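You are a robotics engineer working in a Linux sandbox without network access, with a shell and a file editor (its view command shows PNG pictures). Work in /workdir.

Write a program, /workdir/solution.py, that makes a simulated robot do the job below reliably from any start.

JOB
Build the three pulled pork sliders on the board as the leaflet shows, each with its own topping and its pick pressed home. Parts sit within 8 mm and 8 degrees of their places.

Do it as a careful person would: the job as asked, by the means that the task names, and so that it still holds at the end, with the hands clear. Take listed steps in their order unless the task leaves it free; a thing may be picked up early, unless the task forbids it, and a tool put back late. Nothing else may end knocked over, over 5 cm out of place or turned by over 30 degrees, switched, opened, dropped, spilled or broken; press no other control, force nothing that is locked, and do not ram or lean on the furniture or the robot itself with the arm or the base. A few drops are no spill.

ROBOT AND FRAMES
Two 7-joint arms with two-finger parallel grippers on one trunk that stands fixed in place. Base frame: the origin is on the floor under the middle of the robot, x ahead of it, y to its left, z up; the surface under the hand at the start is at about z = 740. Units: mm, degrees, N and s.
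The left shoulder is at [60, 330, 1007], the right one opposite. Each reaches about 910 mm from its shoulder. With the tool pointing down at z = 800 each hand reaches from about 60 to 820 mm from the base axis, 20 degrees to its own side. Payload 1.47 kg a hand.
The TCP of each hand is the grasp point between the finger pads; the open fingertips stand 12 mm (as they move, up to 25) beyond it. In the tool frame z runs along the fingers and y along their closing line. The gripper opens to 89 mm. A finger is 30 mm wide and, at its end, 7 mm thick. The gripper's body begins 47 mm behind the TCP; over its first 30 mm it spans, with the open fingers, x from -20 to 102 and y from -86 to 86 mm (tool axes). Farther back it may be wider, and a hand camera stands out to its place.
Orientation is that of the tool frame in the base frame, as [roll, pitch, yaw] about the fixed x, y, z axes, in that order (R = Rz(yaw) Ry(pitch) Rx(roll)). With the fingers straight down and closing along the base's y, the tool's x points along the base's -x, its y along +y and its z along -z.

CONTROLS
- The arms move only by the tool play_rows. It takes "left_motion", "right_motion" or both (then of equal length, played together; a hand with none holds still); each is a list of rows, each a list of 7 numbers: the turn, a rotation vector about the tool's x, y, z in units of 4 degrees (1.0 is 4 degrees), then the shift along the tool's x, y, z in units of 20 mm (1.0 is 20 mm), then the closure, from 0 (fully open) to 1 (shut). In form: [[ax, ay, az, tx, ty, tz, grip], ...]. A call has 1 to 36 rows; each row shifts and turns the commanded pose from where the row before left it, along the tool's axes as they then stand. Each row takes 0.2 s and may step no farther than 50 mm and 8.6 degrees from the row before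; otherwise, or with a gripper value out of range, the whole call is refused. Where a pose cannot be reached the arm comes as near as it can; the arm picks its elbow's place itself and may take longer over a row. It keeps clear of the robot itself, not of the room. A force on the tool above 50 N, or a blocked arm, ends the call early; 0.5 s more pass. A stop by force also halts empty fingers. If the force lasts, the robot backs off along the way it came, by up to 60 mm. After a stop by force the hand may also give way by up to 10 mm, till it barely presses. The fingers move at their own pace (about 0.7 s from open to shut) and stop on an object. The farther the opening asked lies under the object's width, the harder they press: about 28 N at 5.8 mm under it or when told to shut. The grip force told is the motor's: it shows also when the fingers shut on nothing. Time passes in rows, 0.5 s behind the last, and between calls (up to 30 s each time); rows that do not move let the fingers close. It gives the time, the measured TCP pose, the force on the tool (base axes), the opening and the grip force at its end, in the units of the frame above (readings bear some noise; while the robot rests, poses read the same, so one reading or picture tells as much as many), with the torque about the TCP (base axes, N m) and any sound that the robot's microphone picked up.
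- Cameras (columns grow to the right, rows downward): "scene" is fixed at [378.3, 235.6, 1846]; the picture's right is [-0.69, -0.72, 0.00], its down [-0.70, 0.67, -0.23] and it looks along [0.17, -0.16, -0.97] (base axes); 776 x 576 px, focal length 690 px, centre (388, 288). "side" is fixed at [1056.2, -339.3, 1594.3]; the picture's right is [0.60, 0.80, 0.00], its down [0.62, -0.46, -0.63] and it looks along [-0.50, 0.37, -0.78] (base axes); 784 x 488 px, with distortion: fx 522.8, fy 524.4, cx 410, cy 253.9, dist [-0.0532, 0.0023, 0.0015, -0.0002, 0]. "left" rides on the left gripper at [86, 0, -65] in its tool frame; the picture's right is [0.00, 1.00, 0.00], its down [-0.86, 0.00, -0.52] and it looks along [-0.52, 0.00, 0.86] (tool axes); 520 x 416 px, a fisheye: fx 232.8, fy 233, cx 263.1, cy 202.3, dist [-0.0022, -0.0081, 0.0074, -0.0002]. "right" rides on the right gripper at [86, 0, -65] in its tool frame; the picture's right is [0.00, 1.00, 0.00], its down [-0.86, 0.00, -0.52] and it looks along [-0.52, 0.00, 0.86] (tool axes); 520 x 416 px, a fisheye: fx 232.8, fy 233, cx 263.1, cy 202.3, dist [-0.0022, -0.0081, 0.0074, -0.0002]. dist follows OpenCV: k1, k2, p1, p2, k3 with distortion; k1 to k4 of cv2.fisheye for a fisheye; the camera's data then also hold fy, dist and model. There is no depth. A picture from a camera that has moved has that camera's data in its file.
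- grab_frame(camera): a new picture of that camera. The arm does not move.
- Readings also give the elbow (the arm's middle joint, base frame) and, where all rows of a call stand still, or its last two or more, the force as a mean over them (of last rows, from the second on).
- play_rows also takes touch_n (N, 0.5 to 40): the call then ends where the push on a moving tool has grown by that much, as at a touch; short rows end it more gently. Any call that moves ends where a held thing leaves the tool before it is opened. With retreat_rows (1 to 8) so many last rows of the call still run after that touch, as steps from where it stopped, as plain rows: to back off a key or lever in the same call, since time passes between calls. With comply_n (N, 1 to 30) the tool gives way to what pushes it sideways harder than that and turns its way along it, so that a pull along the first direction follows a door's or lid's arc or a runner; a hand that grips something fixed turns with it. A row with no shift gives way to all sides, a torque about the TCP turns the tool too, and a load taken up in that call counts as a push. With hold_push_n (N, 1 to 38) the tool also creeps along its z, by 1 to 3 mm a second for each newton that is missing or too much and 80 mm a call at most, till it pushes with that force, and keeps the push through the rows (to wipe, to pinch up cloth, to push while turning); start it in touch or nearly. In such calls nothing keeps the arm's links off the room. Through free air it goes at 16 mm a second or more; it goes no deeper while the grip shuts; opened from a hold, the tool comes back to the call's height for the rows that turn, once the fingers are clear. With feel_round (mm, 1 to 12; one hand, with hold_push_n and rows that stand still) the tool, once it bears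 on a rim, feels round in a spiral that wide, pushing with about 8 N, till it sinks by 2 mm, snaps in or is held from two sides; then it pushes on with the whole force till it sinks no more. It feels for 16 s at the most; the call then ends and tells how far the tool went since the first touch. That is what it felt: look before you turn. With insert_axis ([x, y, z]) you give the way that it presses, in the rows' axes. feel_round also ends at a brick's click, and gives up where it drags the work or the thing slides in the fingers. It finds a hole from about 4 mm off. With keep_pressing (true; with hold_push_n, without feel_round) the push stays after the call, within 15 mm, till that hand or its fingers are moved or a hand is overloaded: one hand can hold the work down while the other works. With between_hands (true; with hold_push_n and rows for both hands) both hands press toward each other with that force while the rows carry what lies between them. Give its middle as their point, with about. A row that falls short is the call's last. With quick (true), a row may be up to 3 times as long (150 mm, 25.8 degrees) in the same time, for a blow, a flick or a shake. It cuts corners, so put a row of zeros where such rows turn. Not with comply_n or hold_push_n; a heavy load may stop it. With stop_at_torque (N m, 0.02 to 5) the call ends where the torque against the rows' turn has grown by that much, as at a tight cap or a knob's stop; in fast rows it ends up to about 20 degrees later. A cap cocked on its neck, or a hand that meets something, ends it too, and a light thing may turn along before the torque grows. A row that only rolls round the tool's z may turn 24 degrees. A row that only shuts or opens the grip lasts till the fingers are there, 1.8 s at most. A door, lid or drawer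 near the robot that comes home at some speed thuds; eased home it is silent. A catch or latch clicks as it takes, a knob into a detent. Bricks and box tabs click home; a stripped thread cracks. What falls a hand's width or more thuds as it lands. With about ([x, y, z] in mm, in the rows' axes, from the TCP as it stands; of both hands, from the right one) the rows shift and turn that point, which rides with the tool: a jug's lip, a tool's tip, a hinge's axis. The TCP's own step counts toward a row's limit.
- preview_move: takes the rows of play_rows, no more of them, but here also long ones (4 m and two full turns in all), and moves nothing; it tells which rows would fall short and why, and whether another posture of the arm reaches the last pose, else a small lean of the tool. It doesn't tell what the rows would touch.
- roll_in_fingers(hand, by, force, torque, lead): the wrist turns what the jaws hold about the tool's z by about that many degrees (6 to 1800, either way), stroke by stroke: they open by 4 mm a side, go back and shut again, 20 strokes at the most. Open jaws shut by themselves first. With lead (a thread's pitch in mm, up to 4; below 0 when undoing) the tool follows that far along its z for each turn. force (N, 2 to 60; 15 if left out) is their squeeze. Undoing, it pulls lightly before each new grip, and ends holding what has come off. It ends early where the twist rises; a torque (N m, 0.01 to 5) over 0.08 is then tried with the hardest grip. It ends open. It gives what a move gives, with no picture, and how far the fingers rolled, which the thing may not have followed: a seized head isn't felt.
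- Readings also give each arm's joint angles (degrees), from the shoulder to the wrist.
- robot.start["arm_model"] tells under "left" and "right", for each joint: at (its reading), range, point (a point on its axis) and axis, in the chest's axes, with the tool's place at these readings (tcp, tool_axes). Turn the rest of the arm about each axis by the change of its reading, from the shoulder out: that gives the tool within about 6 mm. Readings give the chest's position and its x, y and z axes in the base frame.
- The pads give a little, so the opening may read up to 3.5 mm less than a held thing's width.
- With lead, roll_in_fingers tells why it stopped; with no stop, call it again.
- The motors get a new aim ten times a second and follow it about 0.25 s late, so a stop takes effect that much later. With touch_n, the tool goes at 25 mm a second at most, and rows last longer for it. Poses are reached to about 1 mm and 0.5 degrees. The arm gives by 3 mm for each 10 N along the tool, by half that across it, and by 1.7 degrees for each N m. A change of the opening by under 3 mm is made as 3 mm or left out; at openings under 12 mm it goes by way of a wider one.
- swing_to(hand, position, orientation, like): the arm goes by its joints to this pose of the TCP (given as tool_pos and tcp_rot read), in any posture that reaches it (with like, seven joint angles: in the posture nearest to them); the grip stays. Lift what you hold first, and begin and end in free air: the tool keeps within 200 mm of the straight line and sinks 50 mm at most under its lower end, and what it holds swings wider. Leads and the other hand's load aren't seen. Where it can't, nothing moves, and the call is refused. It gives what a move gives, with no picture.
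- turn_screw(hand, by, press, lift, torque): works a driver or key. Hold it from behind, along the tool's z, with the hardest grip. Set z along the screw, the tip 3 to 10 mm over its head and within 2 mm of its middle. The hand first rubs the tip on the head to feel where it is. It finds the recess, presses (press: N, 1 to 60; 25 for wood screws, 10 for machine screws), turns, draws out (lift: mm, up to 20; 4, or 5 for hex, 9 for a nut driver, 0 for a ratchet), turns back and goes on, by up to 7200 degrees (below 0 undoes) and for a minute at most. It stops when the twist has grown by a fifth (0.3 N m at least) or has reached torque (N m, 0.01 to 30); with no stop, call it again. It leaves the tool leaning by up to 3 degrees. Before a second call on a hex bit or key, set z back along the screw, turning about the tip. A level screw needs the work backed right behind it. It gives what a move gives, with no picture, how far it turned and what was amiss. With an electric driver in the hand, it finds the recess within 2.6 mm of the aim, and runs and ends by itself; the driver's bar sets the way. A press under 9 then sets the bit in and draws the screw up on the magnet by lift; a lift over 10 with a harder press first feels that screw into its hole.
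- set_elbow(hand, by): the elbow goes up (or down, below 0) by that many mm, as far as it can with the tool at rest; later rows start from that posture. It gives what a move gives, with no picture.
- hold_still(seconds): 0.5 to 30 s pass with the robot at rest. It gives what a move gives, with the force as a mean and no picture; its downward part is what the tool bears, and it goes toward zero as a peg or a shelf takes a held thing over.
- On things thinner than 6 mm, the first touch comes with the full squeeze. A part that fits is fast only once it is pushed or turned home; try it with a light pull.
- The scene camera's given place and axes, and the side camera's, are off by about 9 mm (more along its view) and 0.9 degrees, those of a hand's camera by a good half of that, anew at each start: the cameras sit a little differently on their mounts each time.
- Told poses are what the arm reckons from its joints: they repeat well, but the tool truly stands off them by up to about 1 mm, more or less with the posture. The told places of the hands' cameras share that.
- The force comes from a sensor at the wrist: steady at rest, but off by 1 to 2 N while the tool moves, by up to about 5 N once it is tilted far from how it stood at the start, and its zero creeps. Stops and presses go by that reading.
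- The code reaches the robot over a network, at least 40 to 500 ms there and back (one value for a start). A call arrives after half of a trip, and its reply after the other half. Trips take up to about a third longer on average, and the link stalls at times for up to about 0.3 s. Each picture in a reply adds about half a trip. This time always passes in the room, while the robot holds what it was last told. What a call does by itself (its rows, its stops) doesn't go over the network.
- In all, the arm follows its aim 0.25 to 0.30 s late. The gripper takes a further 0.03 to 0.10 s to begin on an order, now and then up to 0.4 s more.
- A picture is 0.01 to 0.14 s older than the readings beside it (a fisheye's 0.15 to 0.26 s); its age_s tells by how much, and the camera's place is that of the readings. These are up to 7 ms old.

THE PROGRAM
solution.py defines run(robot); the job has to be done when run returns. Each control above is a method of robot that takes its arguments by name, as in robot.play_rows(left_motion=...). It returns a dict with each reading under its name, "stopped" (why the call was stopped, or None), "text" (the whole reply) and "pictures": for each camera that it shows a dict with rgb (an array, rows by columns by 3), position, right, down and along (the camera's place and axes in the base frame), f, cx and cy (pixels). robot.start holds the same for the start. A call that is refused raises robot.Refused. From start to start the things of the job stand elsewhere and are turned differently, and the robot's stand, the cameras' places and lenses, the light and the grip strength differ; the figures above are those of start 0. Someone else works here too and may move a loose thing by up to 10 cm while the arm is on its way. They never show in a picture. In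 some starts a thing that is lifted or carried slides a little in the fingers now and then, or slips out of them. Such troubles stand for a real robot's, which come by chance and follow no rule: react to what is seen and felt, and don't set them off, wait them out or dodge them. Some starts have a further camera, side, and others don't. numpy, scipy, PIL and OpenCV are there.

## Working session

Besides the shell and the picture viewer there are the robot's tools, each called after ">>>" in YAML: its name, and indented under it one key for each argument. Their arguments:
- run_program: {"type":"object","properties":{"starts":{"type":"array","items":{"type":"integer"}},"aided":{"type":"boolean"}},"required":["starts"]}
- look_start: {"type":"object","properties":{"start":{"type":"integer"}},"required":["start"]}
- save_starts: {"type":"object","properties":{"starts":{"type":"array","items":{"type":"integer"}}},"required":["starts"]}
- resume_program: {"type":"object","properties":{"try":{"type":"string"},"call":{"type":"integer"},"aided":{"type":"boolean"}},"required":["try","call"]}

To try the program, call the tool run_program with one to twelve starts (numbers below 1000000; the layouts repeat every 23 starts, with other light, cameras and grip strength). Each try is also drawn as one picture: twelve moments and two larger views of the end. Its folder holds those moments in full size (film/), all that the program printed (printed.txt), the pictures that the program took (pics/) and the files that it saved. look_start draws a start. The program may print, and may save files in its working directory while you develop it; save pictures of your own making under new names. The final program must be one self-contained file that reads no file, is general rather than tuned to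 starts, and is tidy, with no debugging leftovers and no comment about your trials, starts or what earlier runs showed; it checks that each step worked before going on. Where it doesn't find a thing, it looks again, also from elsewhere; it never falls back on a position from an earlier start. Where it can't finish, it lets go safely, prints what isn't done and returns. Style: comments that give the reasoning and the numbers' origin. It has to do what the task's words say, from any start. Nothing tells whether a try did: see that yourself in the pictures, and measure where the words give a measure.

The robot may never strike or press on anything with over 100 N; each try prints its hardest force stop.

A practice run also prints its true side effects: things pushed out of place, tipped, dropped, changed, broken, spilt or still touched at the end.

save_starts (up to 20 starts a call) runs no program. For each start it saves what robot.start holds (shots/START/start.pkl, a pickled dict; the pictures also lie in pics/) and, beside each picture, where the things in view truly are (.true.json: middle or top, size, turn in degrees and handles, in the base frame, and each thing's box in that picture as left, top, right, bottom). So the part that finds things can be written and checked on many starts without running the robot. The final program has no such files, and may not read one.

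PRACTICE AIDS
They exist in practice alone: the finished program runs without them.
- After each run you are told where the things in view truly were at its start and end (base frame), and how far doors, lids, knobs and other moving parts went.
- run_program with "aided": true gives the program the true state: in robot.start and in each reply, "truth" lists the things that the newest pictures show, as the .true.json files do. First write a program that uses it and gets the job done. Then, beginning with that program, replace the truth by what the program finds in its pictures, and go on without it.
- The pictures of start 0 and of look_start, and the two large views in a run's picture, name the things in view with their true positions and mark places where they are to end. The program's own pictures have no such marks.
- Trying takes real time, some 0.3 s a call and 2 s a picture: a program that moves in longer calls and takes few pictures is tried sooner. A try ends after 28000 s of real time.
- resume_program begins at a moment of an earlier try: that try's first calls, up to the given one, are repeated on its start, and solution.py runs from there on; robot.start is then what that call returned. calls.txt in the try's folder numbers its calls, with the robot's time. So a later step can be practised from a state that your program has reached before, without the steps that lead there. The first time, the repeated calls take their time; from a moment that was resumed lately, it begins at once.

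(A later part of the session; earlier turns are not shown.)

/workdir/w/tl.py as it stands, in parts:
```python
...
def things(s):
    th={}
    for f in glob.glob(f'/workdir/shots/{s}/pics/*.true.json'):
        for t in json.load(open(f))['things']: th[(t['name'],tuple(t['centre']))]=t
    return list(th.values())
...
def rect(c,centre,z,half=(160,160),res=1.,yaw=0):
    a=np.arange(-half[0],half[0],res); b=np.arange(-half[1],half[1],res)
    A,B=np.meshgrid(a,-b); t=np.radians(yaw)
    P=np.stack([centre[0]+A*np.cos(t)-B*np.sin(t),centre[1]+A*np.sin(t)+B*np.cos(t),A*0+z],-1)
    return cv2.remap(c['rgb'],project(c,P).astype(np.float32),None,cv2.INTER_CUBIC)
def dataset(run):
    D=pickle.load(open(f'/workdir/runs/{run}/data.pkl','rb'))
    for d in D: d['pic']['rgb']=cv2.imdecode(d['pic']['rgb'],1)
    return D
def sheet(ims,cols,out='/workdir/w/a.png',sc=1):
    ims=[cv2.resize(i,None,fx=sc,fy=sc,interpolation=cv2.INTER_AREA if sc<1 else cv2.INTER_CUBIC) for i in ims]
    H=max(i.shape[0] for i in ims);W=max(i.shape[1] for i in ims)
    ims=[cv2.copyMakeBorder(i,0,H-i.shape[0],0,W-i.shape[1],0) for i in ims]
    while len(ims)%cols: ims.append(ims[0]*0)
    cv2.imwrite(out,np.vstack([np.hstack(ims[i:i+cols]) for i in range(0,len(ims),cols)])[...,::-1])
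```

View /workdir/w/a.png

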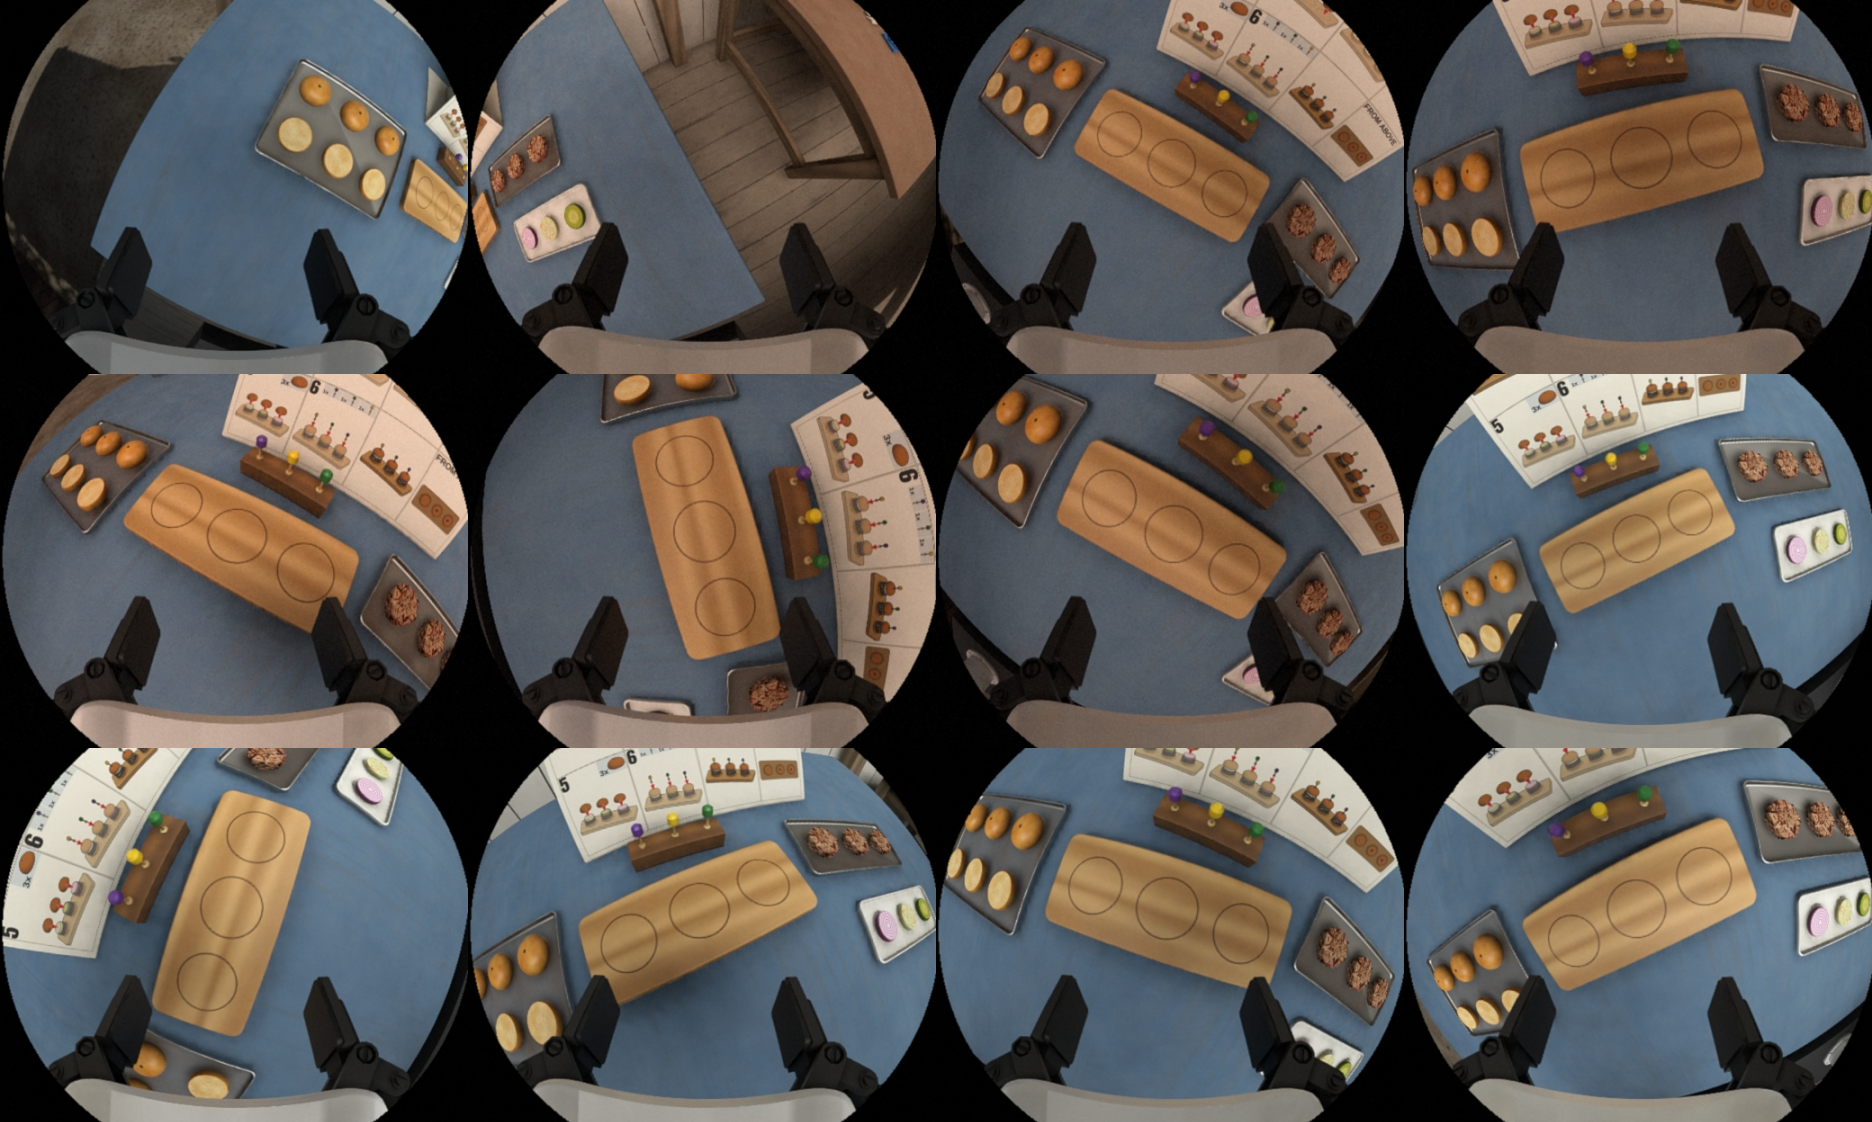

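```bash
cd /workdir; python3 -c "
import sys; sys.path.insert(0,'w')
from tl import *
D=dataset('009_start8')
print([(i,d['tag'],d['cam']) for i,d in enumerate(D)][13:])
sheet([D[i]['pic']['rgb'] for i in [14,15,16,17,18,30,31,32,33,34,46,47,48,49,50,62,63,64,65,66]],5,sc=0.75)
"; tail -40 runs/009_start8/printed.txt | cut -c1-220
```

```text
[(13, 'scene', 'scene'), (14, 'over', 'left'), (15, 'hover', 'left'), (16, 'before', 'left'), (17, 'scene', 'scene'), (18, 'over', 'left'), (19, 'hover', 'left'), (20, 'before', 'left'), (21, 'scene', 'scene'), (22, 'over', 'left'), (23, 'hover', 'left'), (24, 'before', 'left'), (25, 'over', 'left'), (26, 'hover', 'left'), (27, 'before', 'left'), (28, 'scene', 'scene'), (29, 'over', 'left'), (30, 'hover', 'left'), (31, 'before', 'left'), (32, 'scene', 'scene'), (33, 'over', 'left'), (34, 'hover', 'left'), (35, 'before', 'left'), (36, 'over', 'left'), (37, 'hover', 'left'), (38, 'before', 'left'), (39, 'scene', 'scene'), (40, 'over', 'left'), (41, 'hover', 'left'), (42, 'before', 'left'), (43, 'scene', 'scene'), (44, 'over', 'left'), (45, 'hover', 'left'), (46, 'before', 'left'), (47, 'scene', 'scene'), (48, 'over', 'right'), (49, 'hover', 'right'), (50, 'before', 'right'), (51, 'low', 'right'), (52, 'after', 'right'), (53, 'over', 'right'), (54, 'hover', 'right'), (55, 'before', 'right'), (56, 'low', 'right'), (57, 'after', 'right'), (58, 'over', 'right'), (59, 'hover', 'right'), (60, 'before', 'right'), (61, 'low', 'right'), (62, 'after', 'right'), (63, 'scene', 'scene'), (64, 'over', 'right'), (65, 'hover', 'right'), (66, 'before', 'right'), (67, 'low', 'right'), (68, 'after', 'right'), (69, 'over', 'right'), (70, 'hover', 'right'), (71, 'before', 'right'), (72, 'low', 'right'), (73, 'after', 'right'), (74, 'scene', 'scene'), (75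, 'over', 'left'), (76, 'hover', 'left'), (77, 'before', 'left'), (78, 'low', 'left'), (79, 'after', 'left'), (80, 'over', 'left'), (81, 'hover', 'left'), (82, 'before', 'left'), (83, 'low', 'left'), (84, 'after', 'left'), (85, 'over', 'left'), (86, 'hover', 'left'), (87, 'before', 'left'), (88, 'low', 'left'), (89, 'after', 'left'), (90, 'pick over', 'left'), (91, 'pick over', 'left'), (92, 'pick hover', 'left'), (93, 'pick grip', 'left'), (94, 'pick up', 'left'), (95, 'pick before', 'left'), (96, 'pick over', 'right'), (97, 'pick over', 'right'), (98, 'pick hover', 'right'), (99, 'pick grip', 'right'), (100, 'pick up', 'right'), (101, 'pick before', 'right'), (102, 'pick low', 'right'), (103, 'pick after', 'right'), (104, 'pick over', 'left'), (105, 'pick over', 'left'), (106, 'pick hover', 'left'), (107, 'pick grip', 'left'), (108, 'pick up', 'left'), (109, 'pick before', 'left'), (110, 'scene', 'scene')]
   >> 153.7 left hand out of reach, approached as far as the arm can: row 1 (row 1: joint 1, 5, 7 at i
   >> 156.0 left hand out of reach, approached as far as the arm can: row 1 (row 1: joint 1, 5, 7 at i
   >> 157.1 left hand out of reach, approached as far as the arm can: row 1 (row 1: joint 1, 5, 7 at i
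bun bottom 2 LOST (52.0, 0.1) (52.0, 0.0) (52.0, 0.0) [([540.0, 455.0, 752.0], 0), ([564.0, 374.0, 752.0], 0), ([587.0, 292.0, 752.0], 0)]
   >> 158.9 left hand out of reach, approached as far as the arm can: row 1 (row 1: joint 1, 5, 7 at i
   >> 161.8 left hand out of reach, approached as far as the arm can: row 1 (row 1: joint 1, 5, 7 at i
park [-170.2, 1.5, 166.2, 120.6, 174.4, -30.7, -174.3]
pulled pork portion 0 (52.4, 3.2) (52.4, 3.8) (52.4, 3.9) (52.4, 3.5) slid [ 0.4 -0.6  0.5] 0 got (array([  1.4,  -1.7, -16. ]), 0)
pulled pork portion 1 (52.9, 4.2) (52.9, 3.7) (52.9, 3.8) (52.9, 4.0) slid [-0.3  0.8  0.4] 0 got (array([ -1.,   0., -16.]), 0)
pulled pork portion 2 (52.9, 2.6) (52.9, 2.7) (52.9, 2.5) (52.9, 3.4) slid [-0.5  0.9  0.7] 0 got (array([  0.6,  -0.3, -16. ]), 0)
   NEW/MOVED scene 161.8 240.3 pick holder [733.0, 9.0, 754.0] 0 -124.0 nearest None
   >> 254.2 stopped in row 1 (right hand): the held thing left the tool; the commanded pose is now the
coleslaw portion 0 (46.1, 24.3) (47.3, 3.2) (47.3, 2.6) (47.3, 2.9) slid [ 0.6  0.  -0.2] 0 got (array([ -0.6,   1.3, -16. ]), 0)
NONE pickle slice
   NEW/MOVED after 161.8 291.4 bun tray [609.0, 386.0, 746.0] 0 -74.0 nearest None
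onion slice 2 (47.9, 3.2) (47.9, 3.5) (47.9, 3.4) (47.9, 3.1) slid [-1.3  0.8 -0.6] 0 got (array([ -0.4,   1.7, -16. ]), 0)
park [-30.1, -24.8, 1.4, 150.6, 0.7, 24.5, -0.5]
bun top 0 (51.2, 3.1) (51.2, 2.4) (51.2, 2.8) (51.2, 2.8) slid [ 0.7 -0.8  0.5] 0 got (array([ -2.6,  -1.7, -16.5]), 0)
bun top 1 (52.0, 2.1) (52.0, 1.3) (52.0, 1.8) (52.0, 1.1) slid [ 0.5 -0.4  0.5] 0 got (array([ -1. ,   0. , -26.5]), 0)
bun top 2 (51.2, 6.2) (52.4, 1.9) (52.4, 1.4) (52.4, 2.3) slid [ 0.6 -1.2  1.8] 0 got (array([  0.6,   4.7, -16.5]), 0)
   >> 378.6 left hand out of reach, approached as far as the arm can: row 5 (row 5: the arm is stretch
   >> 382.3 left hand out of reach, approached as far as the arm can: row 1 (row 1: the arm is stretch
   >> 383.9 left hand out of reach, approached as far as the arm can: row 1 (row 1: the arm is stretch
   >> 385.2 left hand out of reach, approached as far as the arm can: row 2 (row 2: the arm is stretch
   >> 388.8 left hand out of reach, approached as far as the arm can: row 3 (row 3: the arm is stretch
   >> 389.9 left hand out of reach, approached as far as the arm can: row 1 (row 1: the arm is stretch
yellow pick left 0.0 22.7 [(array([301.7, -17.8, -70. ]), 0)] [-43.2, 23.7, 102.3, 130.0, 123.1, -37.5, -123.2]
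park [-105.6, 45.5, 111.1, 126.5, 110.2, -61.5, -117.2]
green pick right 13.9 28.7 [(array([ 0.1,  0.6, -0.1]), 1)] [2.0, 7.3, 39.6, 130.2, -15.1, 14.7, 11.6]
   sank 23.80651989297928
   [([504.0, 75.0, 813.0], 0)]
park [-40.2, -25.4, 11.8, 150.9, 12.0, 24.3, -9.0]
   >> 459.4 left hand out of reach, approached as far as the arm can: row 14 (row 14: the arm is stret
   >> 463.6 left hand out of reach, approached as far as the arm can: row 1 (row 1: the arm is stretch
   >> 465.2 left hand out of reach, approached as far as the arm can: row 1 (row 1: the arm is stretch
   >> 466.5 left hand out of reach, approached as far as the arm can: row 2 (row 2: the arm is stretch
   >> 469.9 left hand out of reach, approached as far as the arm can: row 3 (row 3: the arm is stretch
   >> 471.0 left hand out of reach, approached as far as the arm can: row 1 (row 1: the arm is stretch
purple pick left 0.0 23.0 [(array([167.6, -69.4, -69.2]), 0)] [-34.4, 63.0, 97.3, 113.7, 90.5, -70.7, -116.3]
park [-99.5, 58.3, 113.4, 127.6, 100.9, -73.8, -112.7]
```

View /workdir/w/a.png

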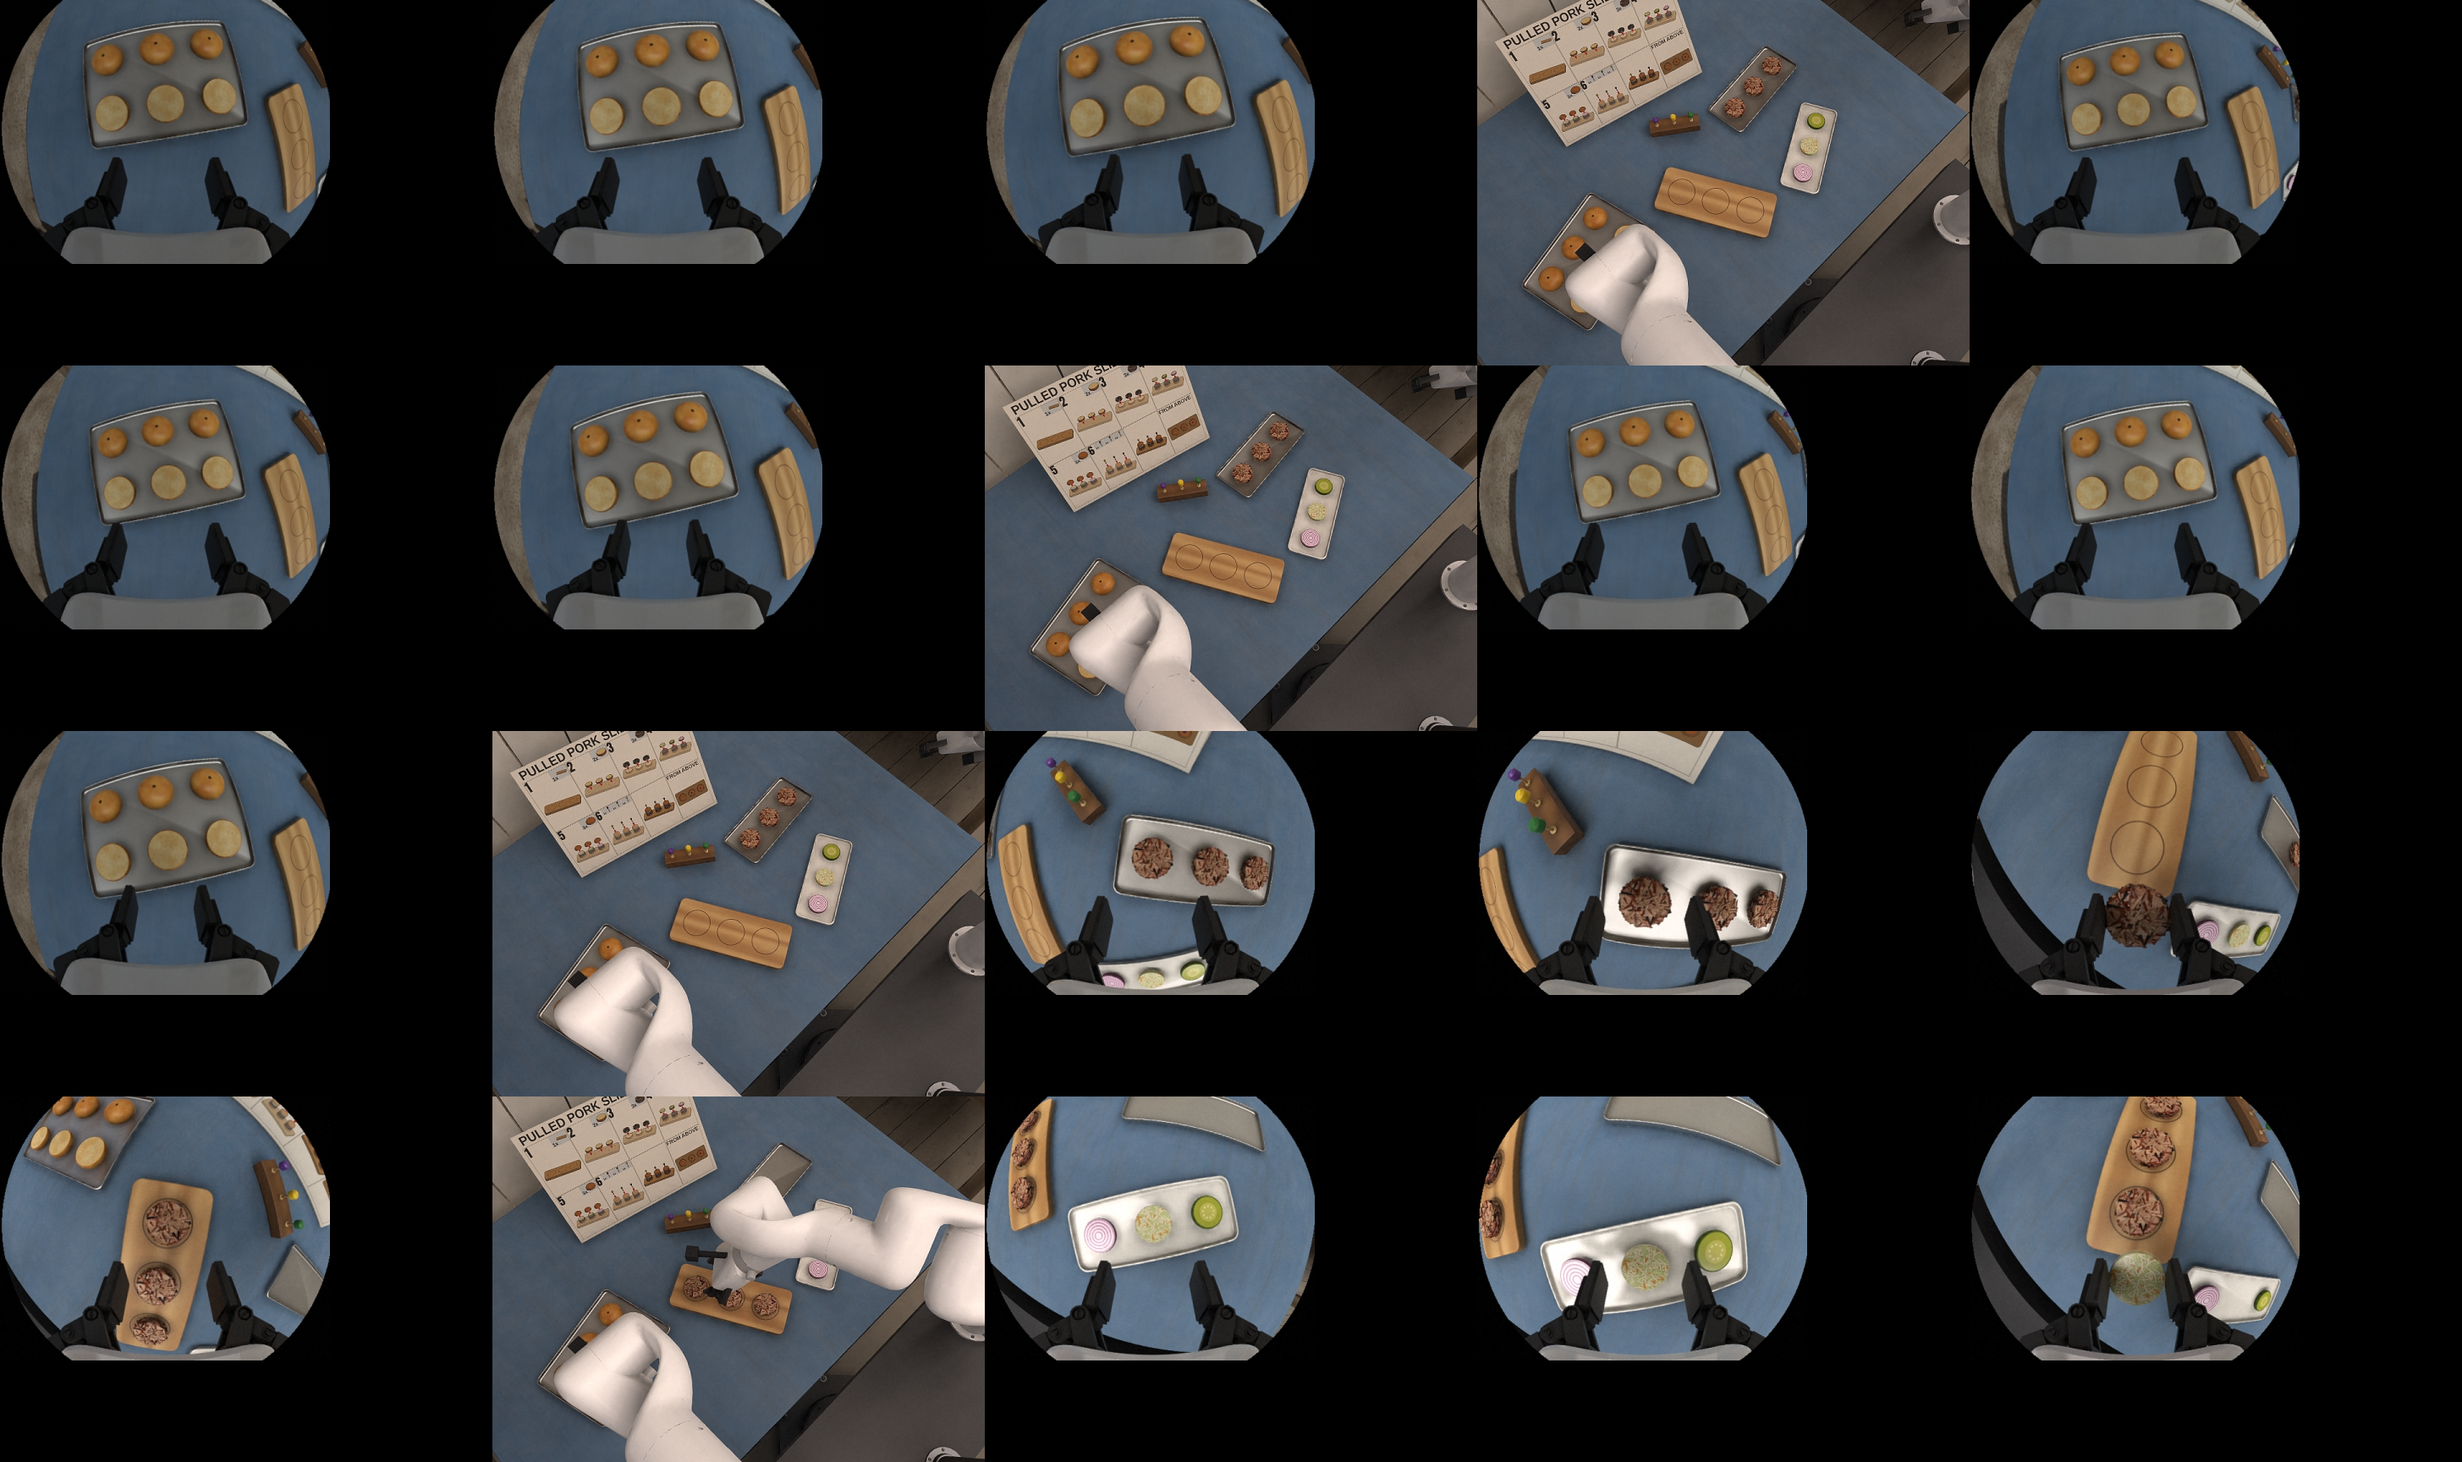

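```bash
cd /workdir; grep -v "out of reach" runs/009_start4/printed.txt | cut -c1-260 | sed -n 1,70p; python3 -c "
import sys; sys.path.insert(0,'w')
from tl import *
seen={}
for r in ('009_start2','009_start4','009_start8','009_start10'):
  for d in dataset(r):
    for t in d['truth']: seen.setdefault(t['name'],set()).add((tuple(t['size']),tuple(t['foot_top_z']) if t['size'][0]>60 else 0))
for k,v in seen.items(): print(k,v)
"
```

```text
park [-4.3, -27.7, -25.6, 150.4, -24.7, 26.5, 18.1]
park [-6.7, -27.0, -23.3, 150.6, -22.0, 25.8, 16.0]
park [45.9, 48.7, -111.7, 127.3, -107.1, -65.1, 114.8]
bun bottom 0 (52.4, 1.6) (52.4, 2.0) (52.4, 1.7) (52.4, 2.1) slid [0.2 1.2 0.4] 0 got (array([ 0.6, -0.8,  0. ]), 0)
bun bottom 1 (51.9, 2.5) (51.9, 1.7) (51.9, 2.1) (51.9, 1.0) slid [0.3 0.2 0.4] 1 got (array([ 0., -1.,  0.]), 0)
bun bottom 2 (52.8, 2.3) (52.8, 1.9) (52.4, 1.9) (52.4, 1.8) slid [1.  0.3 0.6] 2 got (array([-0.6,  0.8,  0. ]), 0)
park [109.6, 32.7, -138.4, 148.9, 42.1, 31.5, -30.6]
   NEW/MOVED after 137.7 162.1 bun bottom [704.0, 92.0, 766.0] 0 -122.0 nearest [702.0, 89.0, 766.0]
pulled pork portion 0 (52.8, 4.3) (52.8, 3.8) (52.8, 4.3) (52.8, 4.1) slid [0.1 0.3 0.3] 1 got
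pulled pork portion 0 LOST (51.3, 0.0) (51.3, 0.0) (51.3, 0.0) [([677.0, 34.0, 784.0], 90), ([733.0, -229.0, 753.0], 0), ([755.0, -311.0, 753.0], 0)]
pulled pork portion 0 LOST (51.3, 0.0) (51.3, 0.1) (51.3, 0.1) [([677.0, 34.0, 784.0], 90), ([733.0, -229.0, 753.0], 0), ([755.0, -311.0, 753.0], 0)]
pulled pork portion 1 (52.8, 3.3) (52.4, 2.0) (52.4, 2.3) (52.4, 2.3) slid [-0.   0.9 -0.9] 1 got (array([ 0., -1.,  0.]), 0)
pulled pork portion 2 (52.4, 2.9) (52.4, 2.9) (52.4, 2.7) (52.4, 2.8) slid [ 0.  -0.1 -0.1] 0 got (array([0.4, 0.8, 0. ]), 0)
coleslaw portion 0 (47.5, 3.1) (47.5, 3.3) (47.5, 2.9) (47.5, 2.9) slid [ 0.9 -0.5 -0. ] 1 got
   NEW/MOVED hover 137.7 267.8 bun bottom [714.0, 111.0, 766.0] 0 -126.0 nearest [704.0, 92.0, 766.0]
   NEW/MOVED hover 137.7 267.8 pulled pork portion [695.0, 59.0, 784.0] 90 56.0 nearest [677.0, 33.0, 784.0]
   NEW/MOVED hover 137.7 267.8 pulled pork portion [616.0, 73.0, 780.0] 1 -44.0 nearest [615.0, 72.0, 783.0]
   >> 269.7 stopped in row 3 (right hand): the force on the tool changed by as much as was asked; the 
   NEW/MOVED before 137.7 273.4 bun bottom [717.0, 115.0, 766.0] 0 -125.0 nearest [714.0, 111.0, 766.0]
   NEW/MOVED before 137.7 273.4 pulled pork portion [695.0, 66.0, 784.0] 90 46.0 nearest [695.0, 59.0, 784.0]
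   NEW/MOVED before 137.7 273.4 bun bottom [619.0, 71.0, 766.0] 0 -119.0 nearest [615.0, 72.0, 766.0]
   NEW/MOVED before 137.7 273.4 pulled pork portion [621.0, 70.0, 782.0] 0 -44.0 nearest [616.0, 73.0, 780.0]
coleslaw portion 0 LOST (47.3, 1.4) (46.4, 0.1) (46.4, 0.1) [([655.0, 59.0, 782.0], 68)]
   NEW/MOVED hover 137.7 280.6 bun bottom [622.0, 72.0, 764.0] 0 -121.0 nearest [619.0, 71.0, 766.0]
   NEW/MOVED hover 137.7 280.6 pulled pork portion [624.0, 72.0, 779.0] 0 -46.0 nearest [621.0, 70.0, 782.0]
   NEW/MOVED before 137.7 286.6 bun bottom [719.0, 119.0, 766.0] 0 -123.0 nearest [717.0, 115.0, 766.0]
   NEW/MOVED before 137.7 286.6 pulled pork portion [695.0, 71.0, 784.0] 90 36.0 nearest [695.0, 66.0, 784.0]
   NEW/MOVED before 137.7 286.6 bun bottom [628.0, 67.0, 766.0] 0 -120.0 nearest [622.0, 72.0, 764.0]
   NEW/MOVED before 137.7 286.6 pulled pork portion [630.0, 67.0, 782.0] 0 -45.0 nearest [624.0, 72.0, 779.0]
coleslaw portion 0 LOST (47.3, 1.5) (46.4, 0.0) (46.4, 0.0) [([661.0, 57.0, 783.0], 83)]
   >> 301.5 stopped in row 7 (right hand): the held thing left the tool; the commanded pose is now the
pickle slice 1 LOST (43.1, 2.3) (43.1, 1.6) (42.5, 0.1) [([560.0, -128.0, 752.0], 18)]
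pickle slice 1 (43.6, 2.7) (43.1, 1.8) (43.1, 1.4) (43.1, 1.5) slid [ 1.3  0.2 -0.5] 18 got (array([-5.,  0., -1.]), 0)
   >> 340.8 stopped in row 3 (right hand): the held thing left the tool; the commanded pose is now the
onion slice 2 (48.0, 2.2) (48.0, 2.1) (48.0, 2.0) (46.9, 0.0) slid [-0.1  0.   0.2] 0 got
onion slice 2 (48.8, 3.7) (48.8, 3.3) (48.8, 3.3) (48.8, 3.4) slid [-0.2 -0.2 -0.3] 179 got (array([ 0.4, -0.2,  0. ]), 180)
park [48.5, 44.6, -111.5, 125.9, -111.3, -61.3, 117.8]
   >> 397.9 stopped in row 6 (left hand): the held thing left the tool; the commanded pose is now the 
bun top 0 (51.9, 1.7) (51.9, 1.4) (51.9, 1.6) (52.4, 2.7) slid [-1.1 -0.4  0.1] 0 got
   >> 421.8 stopped in row 5 (left hand): the force on the tool changed by as much as was asked; the c
bun top 0 (52.4, 2.8) (51.9, 2.2) (51.9, 2.2) (52.4, 2.0) slid [0.9 0.6 1. ] 0 got
   >> 446.3 stopped in row 6 (left hand): the force on the tool changed by as much as was asked; the c
bun top 0 (52.4, 2.3) (52.4, 1.7) (52.4, 1.4) (52.4, 2.2) slid [0.2 1.2 0.2] 0 got
bun top 1 (52.4, 2.8) (52.4, 2.0) (52.4, 1.3) (52.4, 1.6) slid [0.7 0.2 0.2] 0 got (array([ 0. ,  0. , -1.5]), 0)
bun top 2 (51.9, 2.3) (51.9, 1.9) (51.9, 2.1) (51.9, 2.4) slid [-0.  -1.2  1.2] 0 got (array([-0.6,  0.8, -0.5]), 0)
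yellow pick left 14.1 27.7 [(array([ 0.1,  0.3, -0.5]), 1)] [57.4, 25.1, -39.2, 109.4, 35.4, 23.8, -24.8]
Traceback (most recent call last):
  File "solution.py", line 150, in run
    c=[t for t in tr if t['name']=='bun top' and np.linalg.norm(t['centre'][:2]-rg[k])<30][0]['centre']
      ~~~~~~~~~~~~~~~~~~~~~~~~~~~~~~~~~~~~~~~~~~~~~~~~~~~~~~~~~~~~~~~~~~~~~~~~~~~~~~~~~~~~^^^
IndexError: list index out of range
slider board {((290.0, 116.0, 18.0), (740.0, 758.0))}
bun bottom {((58.0, 58.0, 16.0), 0)}
pulled pork portion {((54.0, 54.0, 18.0), 0)}
coleslaw portion {((50.0, 50.0, 10.0), 0)}
bun top {((58.0, 58.0, 27.0), 0)}
pickle slice {((48.0, 48.0, 10.0), 0)}
onion slice {((50.0, 50.0, 10.0), 0)}
yellow pick {((14.0, 14.0, 60.0), 0)}
green pick {((14.0, 14.0, 60.0), 0)}
purple pick {((14.0, 14.0, 60.0), 0)}
pick holder {((130.0, 36.0, 28.0), (740.0, 768.0))}
bun tray {((270.0, 200.0, 12.0), (740.0, 752.0))}
```

```bash
cd /workdir; python3 -c "
import sys; sys.path.insert(0,'w')
from tl import *
for s in range(23):
    T=things(s); b=[t for t in T if t['name']=='slider board']; h=[t for t in T if t['name']=='yellow pick']
    print(s,[(t['centre'],t['yaw']) for t in b],[(t['centre'],t['yaw']) for t in h], sorted(set(t['name'] for t in T)-{'slider board','bun bottom','bun top','pulled pork portion','coleslaw portion','pickle slice','onion slice','yellow pick','green pick','purple pick'}))
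"; ls runs/009_start8 runs/009_start8/film | head -30
```

```text
0 [([504.0, 106.0, 749.0], -109.0)] [([681.0, 136.0, 777.0], -123.0)] []
1 [([443.0, 39.0, 749.0], 40.0)] [([693.0, 78.0, 777.0], -61.0)] []
2 [([661.0, 105.0, 749.0], -84.0)] [([770.0, 100.0, 777.0], -90.0)] []
3 [([521.0, -33.0, 749.0], -31.0)] [([778.0, 17.0, 777.0], -87.0)] []
4 [([615.0, 73.0, 749.0], -169.0)] [([803.0, 5.0, 777.0], -90.0)] []
5 [([584.0, -6.0, 749.0], -54.0)] [([781.0, -36.0, 777.0], -90.0)] []
6 [([572.0, -55.0, 749.0], 151.0)] [([768.0, -33.0, 777.0], -90.0)] []
7 [([537.0, 4.0, 749.0], -133.0)] [([743.0, 73.0, 777.0], -96.0)] []
8 [([505.0, 75.0, 749.0], 31.0)] [([733.0, 9.0, 777.0], -124.0)] []
9 [([656.0, 12.0, 749.0], -93.0)] [([798.0, -113.0, 777.0], -76.0)] []
10 [([558.0, 47.0, 749.0], 56.0)] [([783.0, -20.0, 777.0], -89.0)] []
11 [([542.0, 42.0, 749.0], -150.0)] [([739.0, 91.0, 777.0], -85.0)] []
12 [([559.0, 111.0, 749.0], -156.0)] [([768.0, 14.0, 777.0], -98.0)] []
13 [([517.0, 80.0, 749.0], -162.0)] [([784.0, 140.0, 777.0], -59.0)] []
14 [([539.0, 40.0, 749.0], 20.0)] [([754.0, 54.0, 777.0], -85.0)] []
15 [([498.0, 22.0, 749.0], 37.0)] [([730.0, 40.0, 777.0], -99.0)] []
16 [([525.0, 123.0, 749.0], -162.0)] [([765.0, 139.0, 777.0], -122.0)] []
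17 [([519.0, 100.0, 749.0], 68.0)] [([742.0, 154.0, 777.0], -74.0)] []
18 [([555.0, 63.0, 749.0], -148.0)] [([756.0, 18.0, 777.0], -84.0)] []
19 [([585.0, 60.0, 749.0], 125.0)] [([771.0, 19.0, 777.0], -93.0)] []
20 [([516.0, 60.0, 749.0], 21.0)] [([735.0, 71.0, 777.0], -92.0)] []
21 [([499.0, 119.0, 749.0], -23.0)] [([771.0, 79.0, 777.0], -79.0)] []
22 [([472.0, -18.0, 749.0], 179.0)] [([688.0, 39.0, 777.0], -103.0)] []
runs/009_start8:
calls.txt
data.pkl
film
film.png
pics
printed.txt
solution.py

runs/009_start8/film:
00_0s.png
01_33s.png
02_56s.png
03_81s.png
04_116s.png
05_136s.png
06_171s.png
07_214s.png
08_283s.png
09_394s.png
10_438s.png
11_480s.png
```

View /workdir/w/leaf4.png

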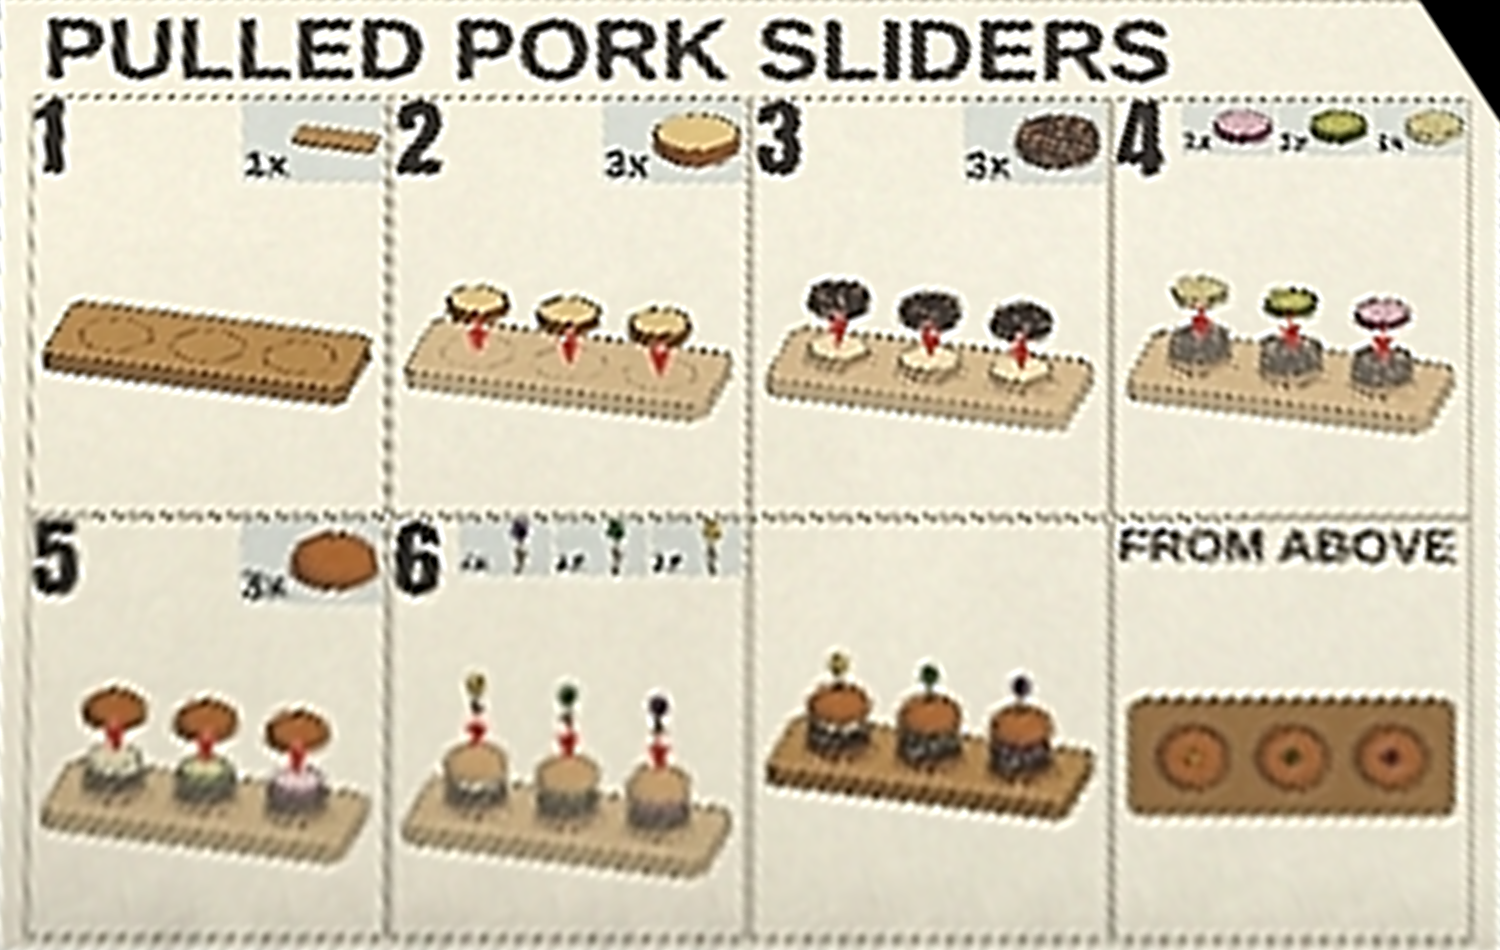

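```bash
cd /workdir; cat > w/v1.py <<'EOF'
import sys; sys.path.insert(0,'/workdir/w')
from tl import *
D=dataset('009_start2')
# rectified close-ups of board edges and stacks
ims=[]
for i in (3,4,6,18,34,50,66,16,32,48,64,17):
    d=D[i]; b=[t for t in d['truth'] if t['name']=='slider board']
    if not b: continue
    b=b[0]; ims.append(rect(d['pic'],b['centre'],758,(165,80),0.55,b['yaw']))
sheet(ims,3)
EOF
python3 w/v1.py
```

```text
(no output)
```

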